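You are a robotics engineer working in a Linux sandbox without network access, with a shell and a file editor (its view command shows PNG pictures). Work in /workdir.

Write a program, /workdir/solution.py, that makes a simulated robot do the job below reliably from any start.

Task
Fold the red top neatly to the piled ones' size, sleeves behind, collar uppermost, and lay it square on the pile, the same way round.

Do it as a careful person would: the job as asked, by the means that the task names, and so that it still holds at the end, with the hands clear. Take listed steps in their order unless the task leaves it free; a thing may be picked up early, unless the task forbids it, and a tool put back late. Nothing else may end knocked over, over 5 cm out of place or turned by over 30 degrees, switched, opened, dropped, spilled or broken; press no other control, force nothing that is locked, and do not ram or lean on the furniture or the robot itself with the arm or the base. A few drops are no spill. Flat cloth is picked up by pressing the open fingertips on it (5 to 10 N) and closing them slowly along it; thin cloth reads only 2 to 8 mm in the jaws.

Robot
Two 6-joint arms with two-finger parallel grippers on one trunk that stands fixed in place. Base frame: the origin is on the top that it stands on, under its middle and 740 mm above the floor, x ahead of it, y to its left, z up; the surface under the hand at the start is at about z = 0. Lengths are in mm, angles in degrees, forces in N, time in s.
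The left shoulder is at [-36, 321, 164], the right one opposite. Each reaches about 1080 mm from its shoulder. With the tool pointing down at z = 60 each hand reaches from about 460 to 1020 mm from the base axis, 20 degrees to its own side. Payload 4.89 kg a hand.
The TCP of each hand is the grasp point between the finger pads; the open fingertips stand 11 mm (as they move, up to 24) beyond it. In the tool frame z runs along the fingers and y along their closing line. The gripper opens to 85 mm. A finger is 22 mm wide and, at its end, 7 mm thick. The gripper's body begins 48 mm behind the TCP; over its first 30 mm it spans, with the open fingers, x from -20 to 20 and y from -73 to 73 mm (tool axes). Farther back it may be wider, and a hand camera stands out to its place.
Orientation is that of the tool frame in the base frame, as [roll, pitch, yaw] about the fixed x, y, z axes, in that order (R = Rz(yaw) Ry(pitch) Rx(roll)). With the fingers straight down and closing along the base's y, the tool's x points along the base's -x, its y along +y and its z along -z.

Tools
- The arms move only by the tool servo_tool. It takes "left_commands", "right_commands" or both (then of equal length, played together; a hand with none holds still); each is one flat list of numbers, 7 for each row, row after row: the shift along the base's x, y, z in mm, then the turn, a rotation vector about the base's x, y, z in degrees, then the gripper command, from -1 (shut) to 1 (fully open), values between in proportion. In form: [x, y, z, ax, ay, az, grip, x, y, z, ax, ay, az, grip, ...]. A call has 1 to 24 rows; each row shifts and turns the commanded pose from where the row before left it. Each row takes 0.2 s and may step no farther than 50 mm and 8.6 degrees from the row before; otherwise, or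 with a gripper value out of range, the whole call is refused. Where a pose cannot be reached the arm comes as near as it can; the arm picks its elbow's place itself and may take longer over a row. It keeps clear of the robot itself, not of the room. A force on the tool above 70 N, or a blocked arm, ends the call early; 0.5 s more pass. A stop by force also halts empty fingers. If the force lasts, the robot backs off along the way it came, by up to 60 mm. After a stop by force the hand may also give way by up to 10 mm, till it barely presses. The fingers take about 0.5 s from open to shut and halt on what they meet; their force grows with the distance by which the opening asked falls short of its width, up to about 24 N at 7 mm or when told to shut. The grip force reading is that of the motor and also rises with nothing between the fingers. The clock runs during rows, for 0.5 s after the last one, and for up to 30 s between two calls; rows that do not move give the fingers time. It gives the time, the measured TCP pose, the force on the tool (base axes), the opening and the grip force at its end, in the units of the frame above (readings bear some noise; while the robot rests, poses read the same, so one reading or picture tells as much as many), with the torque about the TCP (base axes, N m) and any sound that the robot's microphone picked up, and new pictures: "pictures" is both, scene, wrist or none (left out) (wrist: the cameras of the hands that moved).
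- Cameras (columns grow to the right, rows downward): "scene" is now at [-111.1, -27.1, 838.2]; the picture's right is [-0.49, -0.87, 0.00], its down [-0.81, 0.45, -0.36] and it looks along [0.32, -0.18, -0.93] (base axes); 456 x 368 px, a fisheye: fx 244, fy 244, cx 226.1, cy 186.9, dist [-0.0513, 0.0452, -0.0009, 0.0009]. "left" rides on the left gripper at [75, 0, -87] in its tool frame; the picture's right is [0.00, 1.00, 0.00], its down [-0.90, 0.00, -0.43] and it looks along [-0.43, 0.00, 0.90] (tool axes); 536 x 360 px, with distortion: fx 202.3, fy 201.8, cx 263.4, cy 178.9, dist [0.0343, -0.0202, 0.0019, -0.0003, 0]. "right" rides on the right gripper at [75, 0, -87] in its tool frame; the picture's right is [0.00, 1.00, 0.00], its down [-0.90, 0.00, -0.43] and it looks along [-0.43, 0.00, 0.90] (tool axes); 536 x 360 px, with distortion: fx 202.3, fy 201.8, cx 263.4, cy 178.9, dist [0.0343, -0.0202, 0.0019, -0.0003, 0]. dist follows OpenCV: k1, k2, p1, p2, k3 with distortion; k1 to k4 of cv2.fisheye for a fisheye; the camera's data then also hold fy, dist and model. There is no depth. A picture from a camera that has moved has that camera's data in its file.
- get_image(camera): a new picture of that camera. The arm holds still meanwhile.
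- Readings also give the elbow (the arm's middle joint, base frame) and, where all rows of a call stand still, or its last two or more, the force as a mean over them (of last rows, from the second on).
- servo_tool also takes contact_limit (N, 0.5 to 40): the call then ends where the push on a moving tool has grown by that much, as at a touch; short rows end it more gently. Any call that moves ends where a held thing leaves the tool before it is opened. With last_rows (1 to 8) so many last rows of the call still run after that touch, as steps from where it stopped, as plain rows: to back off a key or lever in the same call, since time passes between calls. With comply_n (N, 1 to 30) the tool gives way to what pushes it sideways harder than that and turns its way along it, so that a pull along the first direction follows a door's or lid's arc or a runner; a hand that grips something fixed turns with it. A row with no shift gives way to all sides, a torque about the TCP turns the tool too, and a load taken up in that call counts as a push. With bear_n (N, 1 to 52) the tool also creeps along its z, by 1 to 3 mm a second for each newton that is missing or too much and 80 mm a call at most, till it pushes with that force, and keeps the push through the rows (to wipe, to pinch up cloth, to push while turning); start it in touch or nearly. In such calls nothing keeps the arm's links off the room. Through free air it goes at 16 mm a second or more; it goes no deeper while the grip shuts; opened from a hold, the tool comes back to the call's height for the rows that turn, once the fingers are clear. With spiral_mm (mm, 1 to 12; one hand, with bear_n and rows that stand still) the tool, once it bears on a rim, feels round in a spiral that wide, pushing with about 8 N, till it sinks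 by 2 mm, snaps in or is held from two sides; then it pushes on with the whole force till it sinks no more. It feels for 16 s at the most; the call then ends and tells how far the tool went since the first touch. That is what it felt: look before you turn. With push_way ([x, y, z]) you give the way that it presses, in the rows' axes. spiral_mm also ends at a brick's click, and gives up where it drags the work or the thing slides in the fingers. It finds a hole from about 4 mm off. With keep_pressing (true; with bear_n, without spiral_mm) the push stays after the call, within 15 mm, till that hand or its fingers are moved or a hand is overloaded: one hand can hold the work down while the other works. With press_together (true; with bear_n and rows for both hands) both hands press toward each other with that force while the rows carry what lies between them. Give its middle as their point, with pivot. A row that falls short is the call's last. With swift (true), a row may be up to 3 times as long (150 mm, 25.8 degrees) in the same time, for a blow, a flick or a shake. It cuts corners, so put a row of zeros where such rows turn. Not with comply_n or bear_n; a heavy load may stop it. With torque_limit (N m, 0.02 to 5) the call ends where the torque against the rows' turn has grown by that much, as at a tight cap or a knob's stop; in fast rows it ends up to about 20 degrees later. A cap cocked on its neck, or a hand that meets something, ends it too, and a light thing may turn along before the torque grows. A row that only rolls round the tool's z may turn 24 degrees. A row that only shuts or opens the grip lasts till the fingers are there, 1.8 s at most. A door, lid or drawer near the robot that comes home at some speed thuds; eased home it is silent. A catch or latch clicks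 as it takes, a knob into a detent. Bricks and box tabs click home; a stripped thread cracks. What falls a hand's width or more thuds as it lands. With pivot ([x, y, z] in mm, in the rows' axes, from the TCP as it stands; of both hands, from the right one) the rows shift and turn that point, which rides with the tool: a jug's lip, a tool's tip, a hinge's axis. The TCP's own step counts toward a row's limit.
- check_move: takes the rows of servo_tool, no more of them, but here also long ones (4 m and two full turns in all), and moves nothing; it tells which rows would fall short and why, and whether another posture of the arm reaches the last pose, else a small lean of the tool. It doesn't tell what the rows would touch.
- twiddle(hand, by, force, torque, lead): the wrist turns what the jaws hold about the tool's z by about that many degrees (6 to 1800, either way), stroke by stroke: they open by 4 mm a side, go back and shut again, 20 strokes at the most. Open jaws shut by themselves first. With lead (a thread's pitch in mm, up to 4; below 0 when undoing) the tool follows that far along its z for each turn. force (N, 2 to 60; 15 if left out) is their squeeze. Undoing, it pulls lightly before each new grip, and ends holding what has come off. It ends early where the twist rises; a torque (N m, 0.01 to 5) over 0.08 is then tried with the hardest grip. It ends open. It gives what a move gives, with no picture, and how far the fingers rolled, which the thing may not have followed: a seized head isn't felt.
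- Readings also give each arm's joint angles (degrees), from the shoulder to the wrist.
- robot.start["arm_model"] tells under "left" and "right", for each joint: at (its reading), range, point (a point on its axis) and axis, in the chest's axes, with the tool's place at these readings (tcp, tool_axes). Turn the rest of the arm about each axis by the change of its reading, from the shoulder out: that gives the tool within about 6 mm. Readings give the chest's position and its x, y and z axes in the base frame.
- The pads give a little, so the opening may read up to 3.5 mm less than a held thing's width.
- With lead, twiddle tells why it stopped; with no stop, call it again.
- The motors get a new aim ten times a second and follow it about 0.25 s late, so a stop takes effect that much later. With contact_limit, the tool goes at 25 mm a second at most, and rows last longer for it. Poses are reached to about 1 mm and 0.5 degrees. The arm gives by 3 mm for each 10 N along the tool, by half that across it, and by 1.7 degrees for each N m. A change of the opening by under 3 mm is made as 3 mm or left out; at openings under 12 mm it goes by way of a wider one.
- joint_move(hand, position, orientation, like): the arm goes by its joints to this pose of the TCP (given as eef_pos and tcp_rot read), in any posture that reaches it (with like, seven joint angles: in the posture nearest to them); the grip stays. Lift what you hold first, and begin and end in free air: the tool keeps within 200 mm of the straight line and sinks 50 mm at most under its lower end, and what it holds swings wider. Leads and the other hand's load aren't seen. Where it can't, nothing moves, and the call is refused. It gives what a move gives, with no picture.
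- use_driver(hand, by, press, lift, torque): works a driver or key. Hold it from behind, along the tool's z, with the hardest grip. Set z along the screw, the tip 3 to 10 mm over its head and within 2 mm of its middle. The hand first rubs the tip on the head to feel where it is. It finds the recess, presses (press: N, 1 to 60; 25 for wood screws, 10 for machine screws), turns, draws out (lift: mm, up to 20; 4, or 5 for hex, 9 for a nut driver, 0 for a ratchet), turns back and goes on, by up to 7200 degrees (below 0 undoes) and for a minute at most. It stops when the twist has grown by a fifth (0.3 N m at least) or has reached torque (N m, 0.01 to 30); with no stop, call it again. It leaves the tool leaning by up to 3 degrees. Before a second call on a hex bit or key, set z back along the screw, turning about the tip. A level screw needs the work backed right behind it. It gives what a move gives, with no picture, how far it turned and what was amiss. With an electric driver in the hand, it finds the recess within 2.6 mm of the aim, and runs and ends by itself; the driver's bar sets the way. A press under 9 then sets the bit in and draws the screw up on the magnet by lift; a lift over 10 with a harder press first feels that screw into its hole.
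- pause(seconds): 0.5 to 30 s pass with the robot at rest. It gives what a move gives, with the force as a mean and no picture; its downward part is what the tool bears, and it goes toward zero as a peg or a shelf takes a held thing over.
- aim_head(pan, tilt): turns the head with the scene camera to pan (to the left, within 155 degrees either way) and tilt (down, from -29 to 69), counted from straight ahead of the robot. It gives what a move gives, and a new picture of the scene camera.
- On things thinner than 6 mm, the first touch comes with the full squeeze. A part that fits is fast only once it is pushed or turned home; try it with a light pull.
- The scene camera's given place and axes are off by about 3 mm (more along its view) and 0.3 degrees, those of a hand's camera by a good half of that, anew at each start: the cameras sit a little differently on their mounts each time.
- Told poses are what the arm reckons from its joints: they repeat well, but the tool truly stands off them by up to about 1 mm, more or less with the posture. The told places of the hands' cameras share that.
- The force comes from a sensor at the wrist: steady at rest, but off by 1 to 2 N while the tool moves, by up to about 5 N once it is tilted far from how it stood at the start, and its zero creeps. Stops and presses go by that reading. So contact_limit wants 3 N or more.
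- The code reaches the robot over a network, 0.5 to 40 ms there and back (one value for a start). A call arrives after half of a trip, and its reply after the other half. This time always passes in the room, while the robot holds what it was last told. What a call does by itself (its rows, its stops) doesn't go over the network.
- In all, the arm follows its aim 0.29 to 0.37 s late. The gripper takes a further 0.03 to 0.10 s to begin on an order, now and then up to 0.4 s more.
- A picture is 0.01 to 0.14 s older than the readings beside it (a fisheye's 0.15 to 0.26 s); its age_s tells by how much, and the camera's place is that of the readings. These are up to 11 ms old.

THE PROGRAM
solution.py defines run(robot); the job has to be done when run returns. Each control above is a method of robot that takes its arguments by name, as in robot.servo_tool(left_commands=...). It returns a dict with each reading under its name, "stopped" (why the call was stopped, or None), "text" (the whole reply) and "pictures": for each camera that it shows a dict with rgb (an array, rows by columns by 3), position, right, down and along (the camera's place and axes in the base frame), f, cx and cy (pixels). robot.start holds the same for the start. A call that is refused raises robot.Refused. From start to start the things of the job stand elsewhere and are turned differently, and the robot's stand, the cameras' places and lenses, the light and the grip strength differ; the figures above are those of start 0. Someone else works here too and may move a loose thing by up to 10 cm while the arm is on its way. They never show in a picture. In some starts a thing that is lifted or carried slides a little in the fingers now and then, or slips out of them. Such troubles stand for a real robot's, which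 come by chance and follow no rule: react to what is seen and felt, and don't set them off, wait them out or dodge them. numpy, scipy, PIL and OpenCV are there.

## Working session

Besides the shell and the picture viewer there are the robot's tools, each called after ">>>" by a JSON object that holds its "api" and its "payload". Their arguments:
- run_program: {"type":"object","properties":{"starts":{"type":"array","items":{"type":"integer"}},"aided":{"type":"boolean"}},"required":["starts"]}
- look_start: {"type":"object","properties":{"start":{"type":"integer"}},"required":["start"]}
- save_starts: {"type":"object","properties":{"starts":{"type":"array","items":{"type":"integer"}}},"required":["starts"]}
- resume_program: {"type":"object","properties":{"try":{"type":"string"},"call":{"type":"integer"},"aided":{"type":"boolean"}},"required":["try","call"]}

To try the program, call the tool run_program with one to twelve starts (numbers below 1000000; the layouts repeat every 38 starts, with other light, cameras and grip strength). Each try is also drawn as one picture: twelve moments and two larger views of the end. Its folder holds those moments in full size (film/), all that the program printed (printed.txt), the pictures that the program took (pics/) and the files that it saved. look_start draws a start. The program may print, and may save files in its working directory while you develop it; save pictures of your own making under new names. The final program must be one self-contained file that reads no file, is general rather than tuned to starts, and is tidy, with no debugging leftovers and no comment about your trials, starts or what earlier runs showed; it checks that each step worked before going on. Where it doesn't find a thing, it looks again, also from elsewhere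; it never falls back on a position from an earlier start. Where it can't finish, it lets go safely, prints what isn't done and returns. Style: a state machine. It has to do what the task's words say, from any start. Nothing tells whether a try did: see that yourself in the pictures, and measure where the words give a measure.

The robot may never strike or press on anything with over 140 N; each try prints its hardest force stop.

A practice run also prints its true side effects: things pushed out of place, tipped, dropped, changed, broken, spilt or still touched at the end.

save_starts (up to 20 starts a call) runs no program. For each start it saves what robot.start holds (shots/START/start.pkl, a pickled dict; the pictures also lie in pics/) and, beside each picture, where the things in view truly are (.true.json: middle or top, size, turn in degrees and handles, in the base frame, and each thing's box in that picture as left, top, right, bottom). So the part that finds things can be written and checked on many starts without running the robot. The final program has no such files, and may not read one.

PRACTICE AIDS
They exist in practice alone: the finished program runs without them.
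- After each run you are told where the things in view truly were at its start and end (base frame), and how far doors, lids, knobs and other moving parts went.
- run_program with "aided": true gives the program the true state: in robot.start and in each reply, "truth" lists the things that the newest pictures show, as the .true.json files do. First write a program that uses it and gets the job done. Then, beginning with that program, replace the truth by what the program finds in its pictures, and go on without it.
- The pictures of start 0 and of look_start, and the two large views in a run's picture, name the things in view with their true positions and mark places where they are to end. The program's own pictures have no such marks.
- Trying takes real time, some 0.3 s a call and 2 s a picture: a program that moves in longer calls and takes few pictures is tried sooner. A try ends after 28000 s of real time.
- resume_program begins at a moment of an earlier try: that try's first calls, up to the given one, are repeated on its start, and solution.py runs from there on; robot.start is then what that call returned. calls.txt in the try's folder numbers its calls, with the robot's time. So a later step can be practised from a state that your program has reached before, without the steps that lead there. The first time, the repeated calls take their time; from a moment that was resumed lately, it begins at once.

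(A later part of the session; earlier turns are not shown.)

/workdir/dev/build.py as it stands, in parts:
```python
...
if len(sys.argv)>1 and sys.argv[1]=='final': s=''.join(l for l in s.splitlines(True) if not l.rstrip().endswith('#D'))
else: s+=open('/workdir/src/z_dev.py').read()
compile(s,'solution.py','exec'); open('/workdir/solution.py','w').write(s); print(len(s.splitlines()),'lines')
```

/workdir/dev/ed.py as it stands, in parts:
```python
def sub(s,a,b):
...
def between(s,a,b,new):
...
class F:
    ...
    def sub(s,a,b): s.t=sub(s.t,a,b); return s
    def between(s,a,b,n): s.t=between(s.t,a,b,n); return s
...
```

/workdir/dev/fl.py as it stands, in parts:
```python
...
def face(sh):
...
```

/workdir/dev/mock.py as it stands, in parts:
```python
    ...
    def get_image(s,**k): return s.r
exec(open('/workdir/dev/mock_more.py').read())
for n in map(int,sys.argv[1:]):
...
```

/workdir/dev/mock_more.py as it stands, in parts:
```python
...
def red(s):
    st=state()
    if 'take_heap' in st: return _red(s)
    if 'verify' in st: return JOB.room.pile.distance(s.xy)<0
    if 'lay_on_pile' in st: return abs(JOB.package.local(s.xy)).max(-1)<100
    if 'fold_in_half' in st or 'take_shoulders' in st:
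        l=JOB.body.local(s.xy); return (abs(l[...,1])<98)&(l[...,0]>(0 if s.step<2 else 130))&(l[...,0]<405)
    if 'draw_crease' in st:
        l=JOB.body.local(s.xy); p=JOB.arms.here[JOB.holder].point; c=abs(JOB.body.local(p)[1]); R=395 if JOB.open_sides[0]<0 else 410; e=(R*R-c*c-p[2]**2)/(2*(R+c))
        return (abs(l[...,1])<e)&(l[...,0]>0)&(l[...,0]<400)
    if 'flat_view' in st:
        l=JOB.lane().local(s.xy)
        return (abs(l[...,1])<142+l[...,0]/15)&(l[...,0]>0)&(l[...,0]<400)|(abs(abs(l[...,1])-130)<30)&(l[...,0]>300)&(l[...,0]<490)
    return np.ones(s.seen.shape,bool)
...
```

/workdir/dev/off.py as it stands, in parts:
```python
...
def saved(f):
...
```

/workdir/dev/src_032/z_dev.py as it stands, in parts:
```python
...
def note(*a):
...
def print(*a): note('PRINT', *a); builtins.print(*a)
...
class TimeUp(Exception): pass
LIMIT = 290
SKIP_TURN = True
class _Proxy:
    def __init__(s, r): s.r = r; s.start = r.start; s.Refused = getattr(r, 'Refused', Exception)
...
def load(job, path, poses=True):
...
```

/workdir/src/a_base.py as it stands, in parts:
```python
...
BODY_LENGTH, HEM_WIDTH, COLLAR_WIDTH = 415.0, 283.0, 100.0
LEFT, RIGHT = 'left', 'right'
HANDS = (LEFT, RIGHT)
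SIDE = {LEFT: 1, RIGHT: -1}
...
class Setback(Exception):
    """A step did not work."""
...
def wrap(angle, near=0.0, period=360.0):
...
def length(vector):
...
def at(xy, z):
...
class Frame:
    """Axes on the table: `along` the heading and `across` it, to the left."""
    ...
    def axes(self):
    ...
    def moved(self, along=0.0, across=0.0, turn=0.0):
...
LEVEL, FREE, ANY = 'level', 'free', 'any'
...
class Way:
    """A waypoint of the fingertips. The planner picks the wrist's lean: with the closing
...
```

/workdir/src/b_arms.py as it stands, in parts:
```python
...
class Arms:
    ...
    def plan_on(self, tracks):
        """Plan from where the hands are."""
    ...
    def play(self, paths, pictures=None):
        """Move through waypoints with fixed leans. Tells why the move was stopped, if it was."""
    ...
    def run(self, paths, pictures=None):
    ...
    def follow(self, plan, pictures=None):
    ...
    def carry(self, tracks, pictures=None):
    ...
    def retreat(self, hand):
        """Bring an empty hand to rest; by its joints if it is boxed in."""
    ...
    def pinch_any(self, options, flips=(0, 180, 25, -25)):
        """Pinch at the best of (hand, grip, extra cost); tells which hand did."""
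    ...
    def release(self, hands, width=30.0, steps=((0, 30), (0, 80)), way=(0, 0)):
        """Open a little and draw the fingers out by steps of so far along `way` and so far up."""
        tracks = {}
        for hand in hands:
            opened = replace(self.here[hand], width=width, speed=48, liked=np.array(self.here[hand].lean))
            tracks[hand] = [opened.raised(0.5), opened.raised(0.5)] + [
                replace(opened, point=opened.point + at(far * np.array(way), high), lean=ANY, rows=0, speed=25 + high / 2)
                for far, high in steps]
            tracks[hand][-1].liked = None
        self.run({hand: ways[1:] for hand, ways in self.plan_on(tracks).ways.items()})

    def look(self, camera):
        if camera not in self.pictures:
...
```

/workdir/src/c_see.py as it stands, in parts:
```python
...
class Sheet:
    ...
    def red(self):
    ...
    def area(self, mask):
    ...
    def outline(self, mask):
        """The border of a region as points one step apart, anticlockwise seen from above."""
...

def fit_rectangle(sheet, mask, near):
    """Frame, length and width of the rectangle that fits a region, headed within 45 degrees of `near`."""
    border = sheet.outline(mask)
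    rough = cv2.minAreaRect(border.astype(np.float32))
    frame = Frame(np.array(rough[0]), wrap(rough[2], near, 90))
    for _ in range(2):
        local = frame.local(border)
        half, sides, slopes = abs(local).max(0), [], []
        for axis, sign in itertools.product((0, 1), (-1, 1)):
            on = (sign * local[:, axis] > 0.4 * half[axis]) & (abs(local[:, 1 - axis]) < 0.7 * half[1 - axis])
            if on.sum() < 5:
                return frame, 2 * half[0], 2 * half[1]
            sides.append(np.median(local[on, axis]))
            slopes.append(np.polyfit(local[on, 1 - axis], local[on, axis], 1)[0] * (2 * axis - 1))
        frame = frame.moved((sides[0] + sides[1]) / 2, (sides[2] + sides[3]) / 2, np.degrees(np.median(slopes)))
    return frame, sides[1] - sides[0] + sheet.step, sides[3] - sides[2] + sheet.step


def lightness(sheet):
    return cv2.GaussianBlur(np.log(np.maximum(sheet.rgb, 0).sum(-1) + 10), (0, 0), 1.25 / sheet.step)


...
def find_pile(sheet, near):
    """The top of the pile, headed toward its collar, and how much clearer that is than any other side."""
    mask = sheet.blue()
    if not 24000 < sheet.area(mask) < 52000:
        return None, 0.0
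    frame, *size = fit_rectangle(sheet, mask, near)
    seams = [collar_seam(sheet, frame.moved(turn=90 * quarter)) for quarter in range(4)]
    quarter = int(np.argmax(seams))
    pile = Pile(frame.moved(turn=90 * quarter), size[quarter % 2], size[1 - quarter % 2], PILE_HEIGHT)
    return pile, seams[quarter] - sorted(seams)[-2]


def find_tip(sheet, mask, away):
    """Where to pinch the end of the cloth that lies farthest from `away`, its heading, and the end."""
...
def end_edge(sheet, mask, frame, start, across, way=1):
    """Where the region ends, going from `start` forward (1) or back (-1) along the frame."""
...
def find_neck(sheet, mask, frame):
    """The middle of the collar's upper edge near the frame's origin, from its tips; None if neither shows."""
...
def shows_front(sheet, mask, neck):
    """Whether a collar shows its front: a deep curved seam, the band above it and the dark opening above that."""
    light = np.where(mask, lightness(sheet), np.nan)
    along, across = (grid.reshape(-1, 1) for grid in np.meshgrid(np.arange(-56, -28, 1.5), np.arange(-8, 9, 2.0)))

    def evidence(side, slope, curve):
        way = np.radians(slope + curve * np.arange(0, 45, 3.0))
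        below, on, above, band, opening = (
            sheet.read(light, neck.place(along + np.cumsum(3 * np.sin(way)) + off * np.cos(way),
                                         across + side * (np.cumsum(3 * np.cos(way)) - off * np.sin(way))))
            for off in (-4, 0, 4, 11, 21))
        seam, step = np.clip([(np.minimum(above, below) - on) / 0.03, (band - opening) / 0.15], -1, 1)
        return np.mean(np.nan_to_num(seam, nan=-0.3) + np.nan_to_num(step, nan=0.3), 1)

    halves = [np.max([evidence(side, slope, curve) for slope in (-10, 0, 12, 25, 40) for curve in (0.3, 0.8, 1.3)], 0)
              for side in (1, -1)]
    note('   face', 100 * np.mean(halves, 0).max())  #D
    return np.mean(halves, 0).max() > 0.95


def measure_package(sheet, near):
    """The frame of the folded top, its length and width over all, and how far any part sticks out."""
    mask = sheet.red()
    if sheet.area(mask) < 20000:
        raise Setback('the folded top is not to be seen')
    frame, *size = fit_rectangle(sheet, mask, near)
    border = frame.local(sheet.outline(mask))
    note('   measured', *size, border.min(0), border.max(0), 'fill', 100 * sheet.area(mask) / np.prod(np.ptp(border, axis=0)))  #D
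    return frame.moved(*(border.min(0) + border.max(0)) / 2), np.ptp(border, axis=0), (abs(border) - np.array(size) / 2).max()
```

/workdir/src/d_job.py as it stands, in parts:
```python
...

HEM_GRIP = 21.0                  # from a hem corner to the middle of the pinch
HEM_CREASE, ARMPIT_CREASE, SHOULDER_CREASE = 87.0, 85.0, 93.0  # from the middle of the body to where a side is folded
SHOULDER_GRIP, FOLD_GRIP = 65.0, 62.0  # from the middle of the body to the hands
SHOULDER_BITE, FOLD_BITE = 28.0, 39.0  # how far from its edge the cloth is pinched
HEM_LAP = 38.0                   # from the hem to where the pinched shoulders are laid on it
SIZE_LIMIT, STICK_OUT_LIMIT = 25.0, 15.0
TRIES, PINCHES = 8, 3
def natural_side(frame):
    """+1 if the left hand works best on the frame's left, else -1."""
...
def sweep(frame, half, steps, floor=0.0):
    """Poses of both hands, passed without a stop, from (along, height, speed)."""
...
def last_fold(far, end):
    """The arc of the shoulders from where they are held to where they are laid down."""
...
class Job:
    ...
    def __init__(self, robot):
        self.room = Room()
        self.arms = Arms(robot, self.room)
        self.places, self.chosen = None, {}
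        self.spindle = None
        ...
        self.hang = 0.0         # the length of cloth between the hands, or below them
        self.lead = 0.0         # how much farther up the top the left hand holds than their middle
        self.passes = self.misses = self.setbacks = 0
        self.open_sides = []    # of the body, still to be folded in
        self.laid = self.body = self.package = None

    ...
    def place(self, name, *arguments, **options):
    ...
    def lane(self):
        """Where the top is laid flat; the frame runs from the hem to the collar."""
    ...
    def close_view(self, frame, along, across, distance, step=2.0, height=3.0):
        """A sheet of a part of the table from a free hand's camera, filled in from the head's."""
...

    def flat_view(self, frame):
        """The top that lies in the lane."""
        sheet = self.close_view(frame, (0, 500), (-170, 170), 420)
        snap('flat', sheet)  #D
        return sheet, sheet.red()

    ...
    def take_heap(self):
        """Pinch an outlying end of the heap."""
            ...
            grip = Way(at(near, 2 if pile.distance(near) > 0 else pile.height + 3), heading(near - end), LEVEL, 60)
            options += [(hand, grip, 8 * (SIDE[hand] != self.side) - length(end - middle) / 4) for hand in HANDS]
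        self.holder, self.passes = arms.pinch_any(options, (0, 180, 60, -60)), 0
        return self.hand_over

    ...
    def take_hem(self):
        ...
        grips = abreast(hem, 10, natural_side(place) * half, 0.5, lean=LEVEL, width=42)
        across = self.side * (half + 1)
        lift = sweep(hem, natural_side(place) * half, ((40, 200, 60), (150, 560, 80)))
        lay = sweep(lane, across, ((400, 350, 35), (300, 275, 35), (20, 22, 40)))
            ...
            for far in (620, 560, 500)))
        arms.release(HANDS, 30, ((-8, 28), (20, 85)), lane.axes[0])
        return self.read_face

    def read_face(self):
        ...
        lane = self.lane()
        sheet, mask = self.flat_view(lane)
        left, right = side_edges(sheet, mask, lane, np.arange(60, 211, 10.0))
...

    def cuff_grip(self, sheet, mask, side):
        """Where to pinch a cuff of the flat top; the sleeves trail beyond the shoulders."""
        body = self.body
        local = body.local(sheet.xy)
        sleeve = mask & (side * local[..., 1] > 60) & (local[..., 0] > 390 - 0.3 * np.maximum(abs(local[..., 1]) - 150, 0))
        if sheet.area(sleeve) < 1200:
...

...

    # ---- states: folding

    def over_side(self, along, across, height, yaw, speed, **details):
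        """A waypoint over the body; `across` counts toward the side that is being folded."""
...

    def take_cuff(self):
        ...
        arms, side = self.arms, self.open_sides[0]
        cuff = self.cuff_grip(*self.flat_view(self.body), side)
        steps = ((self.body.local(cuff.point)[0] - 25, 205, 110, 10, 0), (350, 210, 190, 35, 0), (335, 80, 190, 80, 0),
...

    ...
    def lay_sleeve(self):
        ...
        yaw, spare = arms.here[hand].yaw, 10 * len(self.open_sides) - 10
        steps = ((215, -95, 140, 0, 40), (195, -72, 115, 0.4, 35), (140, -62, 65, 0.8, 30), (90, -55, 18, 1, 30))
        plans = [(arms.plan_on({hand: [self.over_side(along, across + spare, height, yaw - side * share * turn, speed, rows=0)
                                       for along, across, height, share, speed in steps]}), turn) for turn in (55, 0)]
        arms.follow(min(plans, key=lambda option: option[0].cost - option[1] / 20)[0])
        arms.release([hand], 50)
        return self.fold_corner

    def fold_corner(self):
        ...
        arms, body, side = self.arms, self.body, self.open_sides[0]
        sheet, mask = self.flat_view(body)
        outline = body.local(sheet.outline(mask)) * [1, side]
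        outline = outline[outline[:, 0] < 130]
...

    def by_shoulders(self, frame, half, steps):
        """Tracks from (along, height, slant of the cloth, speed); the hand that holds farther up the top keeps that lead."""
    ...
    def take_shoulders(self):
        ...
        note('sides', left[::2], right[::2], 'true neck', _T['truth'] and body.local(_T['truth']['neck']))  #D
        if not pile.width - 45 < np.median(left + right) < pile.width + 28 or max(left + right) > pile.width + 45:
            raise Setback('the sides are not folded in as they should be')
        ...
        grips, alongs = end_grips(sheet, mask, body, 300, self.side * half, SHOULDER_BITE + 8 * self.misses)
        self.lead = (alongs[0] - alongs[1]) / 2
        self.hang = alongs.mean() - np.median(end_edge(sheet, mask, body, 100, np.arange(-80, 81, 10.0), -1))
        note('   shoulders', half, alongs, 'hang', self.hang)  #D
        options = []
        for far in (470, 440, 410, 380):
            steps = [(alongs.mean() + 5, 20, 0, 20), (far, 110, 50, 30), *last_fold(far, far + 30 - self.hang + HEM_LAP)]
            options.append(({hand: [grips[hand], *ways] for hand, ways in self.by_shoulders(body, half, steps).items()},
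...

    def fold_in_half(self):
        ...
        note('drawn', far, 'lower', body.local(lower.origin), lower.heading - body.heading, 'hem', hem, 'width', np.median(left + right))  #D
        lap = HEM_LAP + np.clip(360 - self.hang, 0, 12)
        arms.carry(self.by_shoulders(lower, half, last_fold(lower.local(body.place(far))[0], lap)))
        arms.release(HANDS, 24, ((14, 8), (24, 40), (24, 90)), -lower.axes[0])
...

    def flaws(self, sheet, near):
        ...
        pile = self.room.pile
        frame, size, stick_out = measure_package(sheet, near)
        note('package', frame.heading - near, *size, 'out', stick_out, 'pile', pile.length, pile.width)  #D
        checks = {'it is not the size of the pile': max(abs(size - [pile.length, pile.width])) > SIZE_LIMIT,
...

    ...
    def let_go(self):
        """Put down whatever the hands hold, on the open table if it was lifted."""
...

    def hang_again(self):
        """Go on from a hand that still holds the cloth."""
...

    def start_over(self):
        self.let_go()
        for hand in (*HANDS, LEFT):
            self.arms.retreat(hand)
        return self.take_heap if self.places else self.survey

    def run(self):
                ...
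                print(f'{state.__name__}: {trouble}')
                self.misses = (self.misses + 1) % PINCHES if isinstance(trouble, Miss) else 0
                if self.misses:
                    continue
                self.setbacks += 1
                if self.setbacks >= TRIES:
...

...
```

View /workdir/dev/v.png

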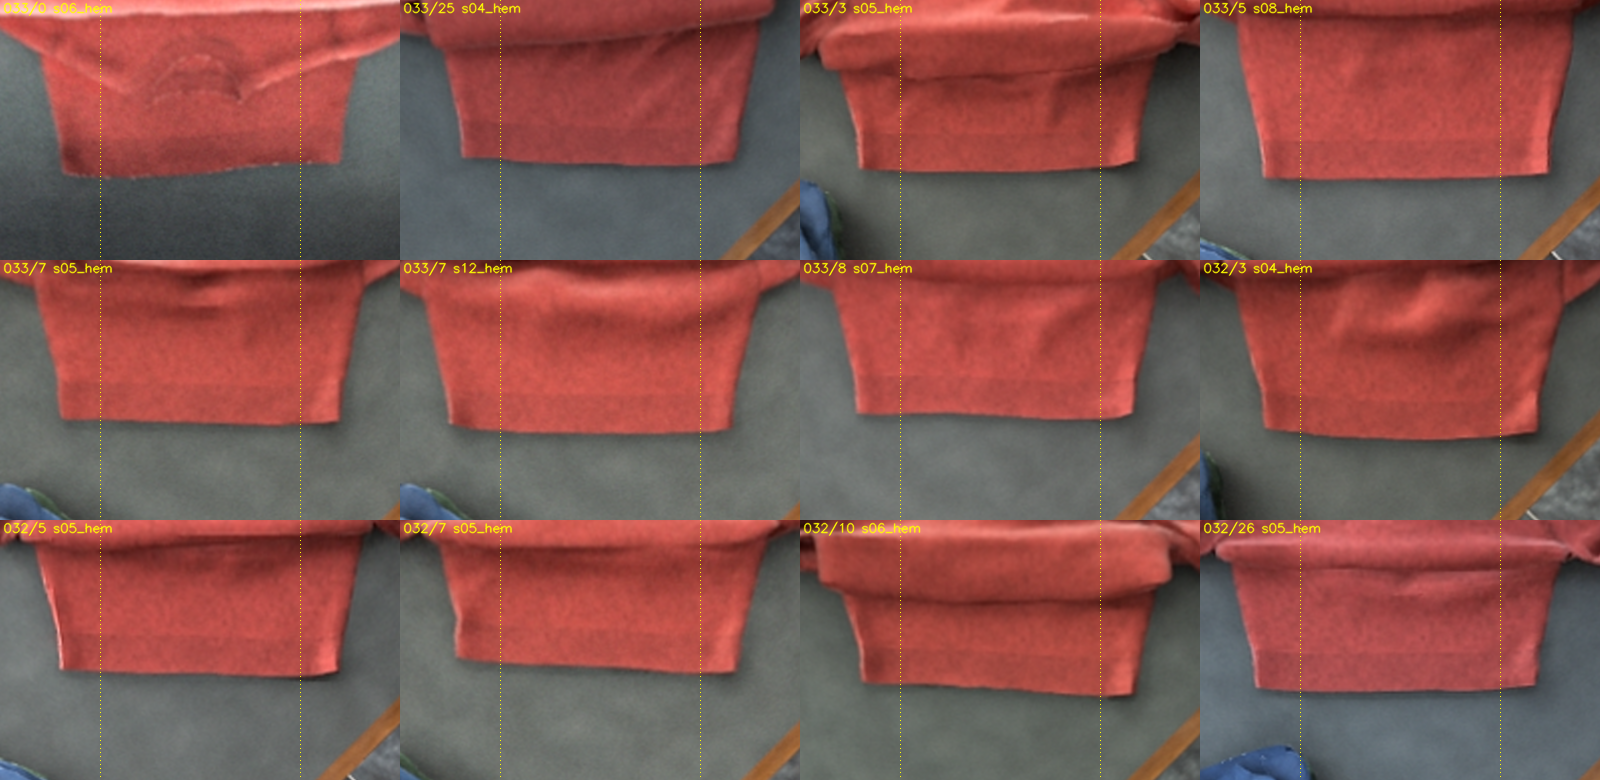

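```bash
cd /workdir; cp -r src dev/src_033; cat > /tmp/e.py <<'E'
import sys; sys.path.insert(0,'/workdir/dev')
from ed import *
with F('src/b_arms.py') as f:
    f.sub('''        self.run({hand: ways[1:] for hand, ways in self.plan_on(tracks).ways.items()})

    def look''','''        if self.play({hand: ways[1:] for hand, ways in self.plan_on(tracks).ways.items()}):
            for hand in hands:
                self.retreat(hand)

    def look''')
with F('src/c_see.py') as f:
    f.between('def fit_rectangle','def lightness','''def fit_rectangle(sheet, mask, near):
    """A frame square to a region's sides and headed within 45 degrees of `near`, the region's length and width
    over all, and how far any part of it sticks out beyond the run of its side."""
    border = sheet.outline(mask)
    rough = cv2.minAreaRect(border.astype(np.float32))
    frame = Frame(np.array(rough[0]), wrap(rough[2], near, 90))
    for _ in range(3):
        local = frame.local(border)
        low, high, beyond, slopes = local.min(0), local.max(0), [0.0], []
        local, half = local - (low + high) / 2, (high - low) / 2
        for axis, sign in itertools.product((0, 1), (-1, 1)):
            on = (sign * local[:, axis] > 0.4 * half[axis]) & (abs(local[:, 1 - axis]) < 0.7 * half[1 - axis])
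            if on.sum() > 4:
                beyond.append(half[axis] - np.median(sign * local[on, axis]))
                slopes.append(np.polyfit(local[on, 1 - axis], local[on, axis], 1)[0] * (2 * axis - 1))
        frame = frame.moved(*(low + high) / 2, np.degrees(np.median(slopes or [0])))
    note('   measured', 2 * half, np.array(beyond[1:]), 'fill', 25 * sheet.area(mask) / np.prod(half))  #D
    return frame, 2 * half + sheet.step, max(beyond)


''')
    f.sub("frame, *size = fit_rectangle(sheet, mask, near)\n    seams","frame, size, _ = fit_rectangle(sheet, mask, near)\n    seams")
    f.t=f.t[:f.t.index('\n\ndef measure_package')]
    f.sub('''the band above it and the dark opening above that."""
''','''the band above it and the dark opening above
    that; or, where the front covers the opening, a deep neckline."""
    left, middle, right = end_edge(sheet, mask, neck, -50, np.add.outer([48, 0, -48], np.arange(-8, 9)).ravel()).reshape(3, -1)
    note('   depth', (left.max() + right.max()) / 2 - np.median(middle))  #D
    if (left.max() + right.max()) / 2 - np.median(middle) > 20:
        return True
''')
    f.sub(".max() > 0.95",".max() > 0.9")
with F('src/d_job.py') as f:
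    f.sub('87.0, 85.0, 93.0','83.0, 83.0, 91.0')
    f.between('HEM_LAP =','SIZE_LIMIT','')
    f.sub('''    def flat_view(self, frame):
        """The top that lies in the lane."""
        sheet = self.close_view(frame, (0, 500), (-170, 170), 420)
''','''    def flat_view(self, frame, along, half, distance):
        """A part of the top that lies in the lane."""
        sheet = self.close_view(frame, along, (-half, half), distance)
''')
    f.sub("sheet, mask = self.flat_view(lane)","sheet, mask = self.flat_view(lane, (0, 430), 190, 460)")
    f.between("    def cuff_grip","        local = body.local(sheet.xy)",'''    def cuff_grips(self):
        """Where to pinch the cuffs of the flat top, for each side; the sleeves trail beyond the shoulders."""
        body, grips = self.body, {}
        sheet, mask = self.flat_view(body, (260, 560), 260, 420)
''')
    f.between("        sleeve = mask & (side","    # ---- states: folding",'''        beyond = mask & (local[..., 0] > 390 - 0.3 * np.maximum(abs(local[..., 1]) - 150, 0))
        for side in self.open_sides:
            sleeve = beyond & (side * local[..., 1] > 60)
            if sheet.area(sleeve) < 1200:
                raise Setback('a cuff is not to be seen')
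            grip, way, end = find_tip(sheet, sleeve, body.place(250, side * 150))
            note('cuff', side, body.local(grip), body.local(end), wrap(way - body.heading))  #D
            grips[side] = Way(at(grip, 1), way, LEVEL, 64)
        return grips

    def turn_over(self):
        """The front is up: begin again with each cuff in the other hand."""
        grips = self.cuff_grips()
        self.holder = self.arms.pinch_any([(hand, grips[-self.side * SIDE[hand]], 0) for hand in HANDS])
        self.passes = 1
        return self.hand_over

''')
    f.sub("cuff = self.cuff_grip(*self.flat_view(self.body), side)","cuff = self.cuff_grips()[side]")
    f.sub("sheet, mask = self.flat_view(body)\n        outline","sheet, mask = self.flat_view(body, (-10, 170), 170, 330)\n        outline")
    f.sub("across = self.side * (half + 1)\n        lift = sweep(hem, natural_side(place) * half, ((40, 200, 60), (150, 560, 80)))",
          "across = self.side * (half + HEM_PULL)\n        lift = sweep(hem, natural_side(place) * (half + HEM_PULL), ((40, 200, 60), (150, 560, 80)))")
    f.sub("HEM_GRIP = 21.0                  # from a hem corner to the middle of the pinch","HEM_GRIP, HEM_PULL = 21.0, 9.0   # from a hem corner to the middle of the pinch; how far each hand then pulls it taut")
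    f.sub("((-8, 28), (20, 85)), lane.axes[0])","((-12, 8), (-14, 32), (20, 85)), lane.axes[0])")
    f.between("        steps = ((215, -95, 140","        arms.follow(min(plans, key=lambda option: option[0].cost - option[1] / 20)",'''        shoulder = np.array([370, SHOULDER_CREASE, 0])
        held = at(self.body.local(arms.here[hand].point) * [1, side], arms.here[hand].point[2])
        path = np.array([(215, -95, 140), (195, -72, 115), (140, -62, 65), (90, -55, 18)]) + [0, spare, 0] - shoulder
        path = shoulder + path * np.minimum((length(held - shoulder) + 8) / length(path), 1)[:, None]
        plans = [(arms.plan_on({hand: [self.over_side(*point, yaw - side * share * turn, 32, rows=0)
                                       for point, share in zip(path, (0, 0.4, 0.8, 1))]}), turn) for turn in (55, 0)]
''')
    f.sub("arms.release([hand], 50)","arms.release([hand], 50, ((0, 30), (40, 90)), self.body.axes[0])")
    f.sub('''        self.lead = (alongs[0] - alongs[1]) / 2
        self.hang = alongs.mean() - np.median(end_edge(sheet, mask, body, 100, np.arange(-80, 81, 10.0), -1))
''','''        self.lead, self.lap = (alongs[0] - alongs[1]) / 2, BODY_LENGTH - 22 - alongs.mean()
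        self.hang = alongs.mean() - np.median(end_edge(sheet, mask, body, 100, np.arange(-80, 81, 10.0), -1))
''')
    f.sub("self.hang + HEM_LAP)]","self.hang + self.lap)]")
    f.sub('''        lap = HEM_LAP + np.clip(360 - self.hang, 0, 12)
        arms.carry(self.by_shoulders(lower, half, last_fold(lower.local(body.place(far))[0], lap)))''','''        arms.carry(self.by_shoulders(lower, half, last_fold(lower.local(body.place(far))[0], self.lap)))''')
    f.sub("than their middle\n","than their middle\n        self.lap = 0.0          # how far from the hem the pinched shoulders are to be laid down\n")
    f.sub('''        frame, size, stick_out = measure_package(sheet, near)
''','''        mask = sheet.red()
        if sheet.area(mask) < 20000:
            raise Setback('the folded top is not to be seen')
        frame, size, stick_out = fit_rectangle(sheet, mask, near)
''')
    f.sub("pile.width - 45 < np.median(left + right) < pile.width + 28 or max(left + right) > pile.width + 45","pile.width - 35 < np.median(left + right) < pile.width + 20 or max(left + right) > pile.width + 35")
    f.sub('''                self.misses = (self.misses + 1) % PINCHES if isinstance(trouble, Miss) else 0
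                if self.misses:
                    continue
''','''                undisturbed = isinstance(trouble, Miss) or isinstance(trouble, NoRoom) and not self.arms.holding
                self.misses = (self.misses + 1) % PINCHES if undisturbed else 0
                if self.misses:
                    if isinstance(trouble, NoRoom):
                        self.clear_hands()
                    continue
''')
    f.sub('''        self.let_go()
        for hand in (*HANDS, LEFT):
            self.arms.retreat(hand)
        return''','''        self.let_go()
        self.clear_hands()
        return''')
    f.sub('''    def hang_again''','''    def clear_hands(self):
        for hand in (*HANDS, LEFT):
            self.arms.retreat(hand)

    def hang_again''')
    f.sub('''                    self.let_go()
                    print(''','''                    self.let_go()
                    self.clear_hands()
                    print(''')
    f.sub("            options += [(hand, grip, 8 * (SIDE[hand] != self.side) - length(end - middle) / 4) for hand in HANDS]\n",
          "            options += [(hand, grip, 8 * (SIDE[hand] != self.side) - length(end - middle) / 4) for hand in HANDS]\n        if VARIANT in (2,): options = [o for o in options if o[0] == RIGHT]  #D\n")
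with F('src/z_dev.py') as f:
    f.sub("LIMIT = 290\nSKIP_TURN = True\n","LIMIT = 380\nVARIANT = -1\n")
with F('dev/mock_more.py') as f:
    f.sub("(abs(abs(l[...,1])-130)<30)","(abs(abs(l[...,1])-165)<30)")
E
python3 /tmp/e.py && python3 dev/build.py; cat > dev/t12.py <<'E'
import sys; sys.path.insert(0,'/workdir/dev')
from fl import *
for r in sys.argv[1:]:
  for f in sorted(glob.glob(f'/workdir/runs/{r}_start*/s*_neck.npz')):
    sh=saved(f); m=sh.red(); NOTE[0]=0; n=find_neck(sh,m,sh.frame); NOTE[0]=1
    print(f[14:].ljust(28),face(sh) if sh.truth else '?',end=' '); print(shows_front(sh,m,Frame(n,sh.frame.heading)))
E
python3 dev/t12.py 028 029 032 033 | sort -k2,2 -k4,4n; python3 - <<'E'
import sys; sys.path.insert(0,'/workdir/dev')
from fl import *
for f in sorted(glob.glob('/workdir/runs/033_start*/s01_pile.npz')):
    sh=saved(f); p,c=find_pile(sh,sh.frame.heading); n=f.split('start')[1].split('/')[0]
    t=[t for t in json.load(open(f'/workdir/shots/{n}/pics/000_scene.true.json'))['things'] if 'blue' in t['name']][0]
    print(n,p.frame.local(np.array(t['centre'])),round(wrap(p.frame.heading-t['yaw']-90),1),round(p.length),round(p.width),round(1000*c))
for f in sorted(glob.glob('/workdir/runs/033_start*/s*_final.npz')+glob.glob('/workdir/runs/033_start*/s*_package.npz')):
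    sh=saved(f); fr,s,o=fit_rectangle(sh,sh.red(),sh.frame.heading); print(f[14:],s,round(o),round(fr.heading-sh.frame.heading,1))
E
dev/mockall.sh 0 2 7 12 | cut -c1-60;  grep -h PRINT /tmp/mk/*/log.txt
```

```text
1900 lines
033_start8/s09_neck.npz      -1.0    depth -3.0    face 25.6 False
029_start2/s06_neck.npz      -1.0    depth -2.0    face 44.4 False
032_start3/s06_neck.npz      -1.0    depth -2.0    face 49.1 False
029_start1/s07_neck.npz      -1.0    depth -0.5    face 32.9 False
032_start7/s07_neck.npz      -1.0    depth 1.5    face 70.5 False
033_start7/s07_neck.npz      -1.0    depth 1.5    face 28.9 False
028_start3/s16_neck.npz      -1.0    depth 2.5    face 63.3 False
032_start8/s07_neck.npz      -1.0    depth 3.5    face 38.2 False
032_start5/s07_neck.npz      -1.0    depth 4.5    face 32.4 False
033_start3/s07_neck.npz      -1.0    depth 6.5    face 25.3 False
033_start5/s10_neck.npz      -1.0    depth 6.5    face 51.6 False
028_start2/s14_neck.npz      -1.0    depth 10.5    face 50.3 False
029_start0/s08_neck.npz      -1.0    depth 11.0    face 53.8 False
033_start0/s08_neck.npz      -1.0    depth 11.0    face 35.9 False
028_start3/s07_neck.npz      1.0    depth 11.5    face 187.5 True
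028_start2/s06_neck.npz      1.0    depth 14.0    face 187.9 True
032_start8/s19_neck.npz      1.0    depth 14.0    face 115.3 True
028_start8/s07_neck.npz      1.0    depth 15.0    face 156.7 True
033_start7/s14_neck.npz      1.0    depth 23.0 True
028_start1/s06_neck.npz      1.0    depth 24.0 True
029_start22/s07_neck.npz     -1.0    depth 1.0    face 64.1 False
028_start16/s15_neck.npz     -1.0    depth 2.0    face 35.5 False
032_start10/s08_neck.npz     -1.0    depth 2.5    face 29.8 False
033_start25/s06_neck.npz     -1.0    depth 3.0    face 33.2 False
028_start22/s15_neck.npz     -1.0    depth 4.5    face 47.6 False
032_start26/s07_neck.npz     -1.0    depth 4.5    face 61.6 False
029_start26/s07_neck.npz     -1.0    depth 6.0    face 69.2 False
028_start14/s13_neck.npz     -1.0    depth 8.5    face 57.0 False
028_start21/s17_neck.npz     -1.0    depth 14.0    face 45.8 False
028_start21/s07_neck.npz     -1.0    depth 16.5    face 71.9 False
028_start13/s06_neck.npz     1.0    depth 11.5    face 185.6 True
029_start14/s08_neck.npz     1.0    depth 12.0    face 178.0 True
028_start16/s06_neck.npz     1.0    depth 12.5    face 182.7 True
028_start22/s06_neck.npz     1.0    depth 12.5    face 189.1 True
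028_start10/s08_neck.npz     1.0    depth 13.0    face 170.8 True
028_start36/s06_neck.npz     1.0    depth 13.5    face 181.8 True
028_start13/s15_neck.npz     1.0    depth 16.0    face 182.9 True
028_start26/s07_neck.npz     1.0    depth 17.5    face 183.4 True
028_start26/s15_neck.npz     1.0    depth 18.5    face 184.0 True
   measured [194. 190.] [2. 3. 7. 1.] fill 92.7 0 [ 3. -5.] -2.3 195 191 30
   measured [195. 190.] [1. 1. 1. 6.] fill 93.8 25 [-1. -5.] -2.3 196 191 31
   measured [195. 190.] [1. 1. 1. 6.] fill 94.2 3 [-3. -3.] -2.1 196 191 35
   measured [189. 195.] [6. 1. 1. 1.] fill 93.9 5 [ 1. -4.] -2.0 196 190 35
   measured [191. 194.] [6. 1. 1. 1.] fill 93.6 7 [ 0. -1.] -2.7 195 192 36
   measured [193. 191.] [1. 2. 1. 6.] fill 93.7 8 [ 1. -3.] -1.9 194 192 32
   measured [192. 214.] [11.  1. 13.  2.] fill 87.8 033_start0/s23_package.npz [193. 215.] 13 1.8
   measured [203. 210.] [ 1. 12.  2.  2.] fill 92.4 033_start0/s24_final.npz [204. 211.] 12 0.7
   measured [200. 195.] [1. 2. 2. 2.] fill 96.2 033_start25/s23_package.npz [201. 196.] 2 -0.8
   measured [208. 197.] [ 2. 14.  4.  2.] fill 89.9 033_start25/s24_final.npz [209. 198.] 14 1.3
   measured [205. 207.] [1. 1. 3. 1.] fill 95.9 033_start3/s24_package.npz [206. 208.] 3 -0.4
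   measured [209. 203.] [1. 9. 1. 3.] fill 93.7 033_start3/s25_final.npz [210. 204.] 9 -1.6
   measured [211. 210.] [9. 2. 1. 5.] fill 91.1 033_start5/s27_package.npz [212. 211.] 9 -3.0
   measured [223. 212.] [ 5. 18.  3.  3.] fill 87.4 033_start5/s28_final.npz [224. 213.] 18 -4.4
   measured [201. 222.] [4. 2. 3. 3.] fill 89.8 033_start8/s26_package.npz [202. 223.] 4 5.5
   measured [205. 216.] [ 1. 10.  3.  4.] fill 90.9 033_start8/s27_final.npz [206. 217.] 10 -0.0
0:  1 [ 220. -240.] 30.0 2 -1 [660. 80.] -142.5 0[('left', -
2:  1 [ 140. -240.] 60.0 9 -1 [ 200. -280.] 82.5 18[('left',
7:  1 [ 120. -280.] 60.0 8 -1 [ 220. -300.] 82.5 6[('left', 
12:  1 [ 140. -260.] 60.0 9 -1 [300. 220.] -105.0 11[('left'
PRINT Done.
PRINT Done.
PRINT Done.
PRINT Done.
```

>>> {"api": "run_program", "payload": {"starts": [2,7,12,14,21,36], "aided": true}}

```text
start 2: the program ran to its end; ended at 368 s after 160 calls; force stops 0; side effects: none; picture: runs/034_start2/film.png
truly, at the start (base frame, mm): red thermal top middle [295.0, 11.0, 27.0], its own corners (two of the hem, then the upper outer ends) [[382.0, -30.0, 2.0], [167.0, 51.0, 4.0], [258.0, 49.0, 1.0], [312.0, 14.0, 1.0]], the middle of its top edge [216.0, -32.0, 2.0], 16% lying open; folded blue thermal top middle [490.0, -193.0, 39.0], turned 113.0 degrees; folded green thermal top middle [495.0, -203.0, 13.0], turned 110.0 degrees
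truly, at the end (base frame, mm): red thermal top middle [506.0, -190.0, 67.0], its own corners (two of the hem, then the upper outer ends) [[440.0, -148.0, 56.0], [446.0, -263.0, 59.0], [447.0, -140.0, 68.0], [481.0, -233.0, 59.0]], the middle of its top edge [419.0, -223.0, 58.0], 24% lying open; folded blue thermal top middle [490.0, -193.0, 39.0], turned 113.0 degrees; folded green thermal top middle [495.0, -203.0, 13.0], turned 110.0 degrees
read_face: the top does not lie flat
Done.

start 7: the program ran to its end; ended at 380 s after 156 calls; force stops 0; side effects: thermal top is still touched; picture: runs/034_start7/film.png
truly, at the start (base frame, mm): red thermal top middle [258.0, -61.0, 27.0], its own corners (two of the hem, then the upper outer ends) [[333.0, -122.0, 2.0], [143.0, 7.0, 4.0], [231.0, -16.0, 1.0], [276.0, -62.0, 1.0]], the middle of its top edge [172.0, -85.0, 2.0], 16% lying open; folded blue thermal top middle [531.0, -181.0, 39.0], turned 151.0 degrees; folded green thermal top middle [556.0, -178.0, 13.0], turned 148.0 degrees
truly, at the end (base frame, mm): red thermal top middle [545.0, -167.0, 68.0], its own corners (two of the hem, then the upper outer ends) [[493.0, -197.0, 71.0], [548.0, -229.0, 65.0], [487.0, -190.0, 69.0], [556.0, -233.0, 71.0]], the middle of its top edge [488.0, -259.0, 60.0], 21% lying open; folded blue thermal top middle [531.0, -181.0, 39.0], turned 151.0 degrees; folded green thermal top middle [556.0, -178.0, 13.0], turned 148.0 degrees
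take_cuff: a move was stopped: stopped in row 4 (right hand): the held thing left the tool; the commanded pose is now the measured one

start 12: the program ran to its end; ended at 213 s after 87 calls; force stops 0; side effects: none; picture: runs/034_start12/film.png
truly, at the start (base frame, mm): red thermal top middle [243.0, 74.0, 27.0], its own corners (two of the hem, then the upper outer ends) [[322.0, 18.0, 2.0], [124.0, 135.0, 4.0], [213.0, 117.0, 1.0], [261.0, 74.0, 1.0]], the middle of its top edge [158.0, 45.0, 2.0], 16% lying open; folded blue thermal top middle [509.0, -202.0, 39.0], turned 121.0 degrees; folded green thermal top middle [516.0, -211.0, 13.0], turned 119.0 degrees
truly, at the end (base frame, mm): red thermal top middle [524.0, -182.0, 68.0], its own corners (two of the hem, then the upper outer ends) [[466.0, -216.0, 65.0], [548.0, -189.0, 59.0], [460.0, -164.0, 64.0], [505.0, -247.0, 66.0]], the middle of its top edge [450.0, -245.0, 58.0], 24% lying open; folded blue thermal top middle [509.0, -202.0, 39.0], turned 121.0 degrees; folded green thermal top middle [516.0, -211.0, 13.0], turned 119.0 degrees
Done.

start 14: the program ran to its end; ended at 199 s after 87 calls; force stops 0; side effects: none; picture: runs/034_start14/film.png
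truly, at the start (base frame, mm): red thermal top middle [182.0, -59.0, 27.0], its own corners (two of the hem, then the upper outer ends) [[235.0, -140.0, 2.0], [94.0, 41.0, 4.0], [170.0, -8.0, 1.0], [199.0, -66.0, 1.0]], the middle of its top edge [92.0, -55.0, 2.0], 16% lying open; folded blue thermal top middle [433.0, -285.0, 39.0], turned 138.0 degrees; folded green thermal top middle [452.0, -285.0, 13.0], turned 135.0 degrees
truly, at the end (base frame, mm): red thermal top middle [451.0, -269.0, 67.0], its own corners (two of the hem, then the upper outer ends) [[372.0, -274.0, 64.0], [441.0, -332.0, 67.0], [376.0, -261.0, 65.0], [439.0, -337.0, 68.0]], the middle of its top edge [376.0, -354.0, 62.0], 24% lying open; folded blue thermal top middle [433.0, -285.0, 39.0], turned 138.0 degrees; folded green thermal top middle [452.0, -285.0, 13.0], turned 135.0 degrees
Done.

start 21: the program ran to its end; ended at 212 s after 89 calls; force stops 0; side effects: thermal top is still touched; picture: runs/034_start21/film.png
truly, at the start (base frame, mm): red thermal top middle [193.0, -160.0, 27.0], its own corners (two of the hem, then the upper outer ends) [[141.0, -79.0, 2.0], [282.0, -260.0, 4.0], [205.0, -211.0, 1.0], [177.0, -153.0, 1.0]], the middle of its top edge [283.0, -164.0, 2.0], 16% lying open; dust guard middle [412.0, -560.0, 46.0], turned -90.0 degrees; star knob middle [400.0, -460.0, 12.0], turned -90.0 degrees; clamp disc middle [400.0, -660.0, 6.0], turned -90.0 degrees; brush stand middle [260.0, -590.0, 66.0], turned -90.0 degrees; leaflet middle [688.0, -750.0, 133.0], turned -90.0 degrees; folded blue thermal top middle [251.0, 195.0, 39.0], turned -82.0 degrees
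truly, at the end (base frame, mm): red thermal top middle [226.0, 203.0, 67.0], its own corners (two of the hem, then the upper outer ends) [[250.0, 153.0, 61.0], [248.0, 235.0, 57.0], [299.0, 203.0, 57.0], [284.0, 228.0, 57.0]], the middle of its top edge [343.0, 224.0, 60.0], 23% lying open; dust guard middle [412.0, -560.0, 46.0], turned -90.0 degrees; star knob middle [400.0, -460.0, 12.0], turned -90.0 degrees; clamp disc middle [400.0, -660.0, 6.0], turned -90.0 degrees; brush stand middle [260.0, -590.0, 66.0], turned -90.0 degrees; leaflet middle [688.0, -750.0, 133.0], turned -90.0 degrees
Done.

start 36: the program ran to its end; ended at 195 s after 87 calls; force stops 0; side effects: none; picture: runs/034_start36/film.png
truly, at the start (base frame, mm): red thermal top middle [218.0, -89.0, 27.0], its own corners (two of the hem, then the upper outer ends) [[285.0, -158.0, 2.0], [112.0, -7.0, 4.0], [197.0, -41.0, 1.0], [236.0, -93.0, 1.0]], the middle of its top edge [129.0, -102.0, 2.0], 16% lying open; folded blue thermal top middle [491.0, -358.0, 39.0], turned 162.0 degrees; folded green thermal top middle [514.0, -356.0, 13.0], turned 160.0 degrees
truly, at the end (base frame, mm): red thermal top middle [504.0, -341.0, 67.0], its own corners (two of the hem, then the upper outer ends) [[461.0, -375.0, 57.0], [531.0, -381.0, 59.0], [439.0, -359.0, 61.0], [515.0, -399.0, 57.0]], the middle of its top edge [469.0, -444.0, 59.0], 24% lying open; folded blue thermal top middle [491.0, -358.0, 39.0], turned 162.0 degrees; folded green thermal top middle [514.0, -356.0, 13.0], turned 160.0 degrees
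Done.
```

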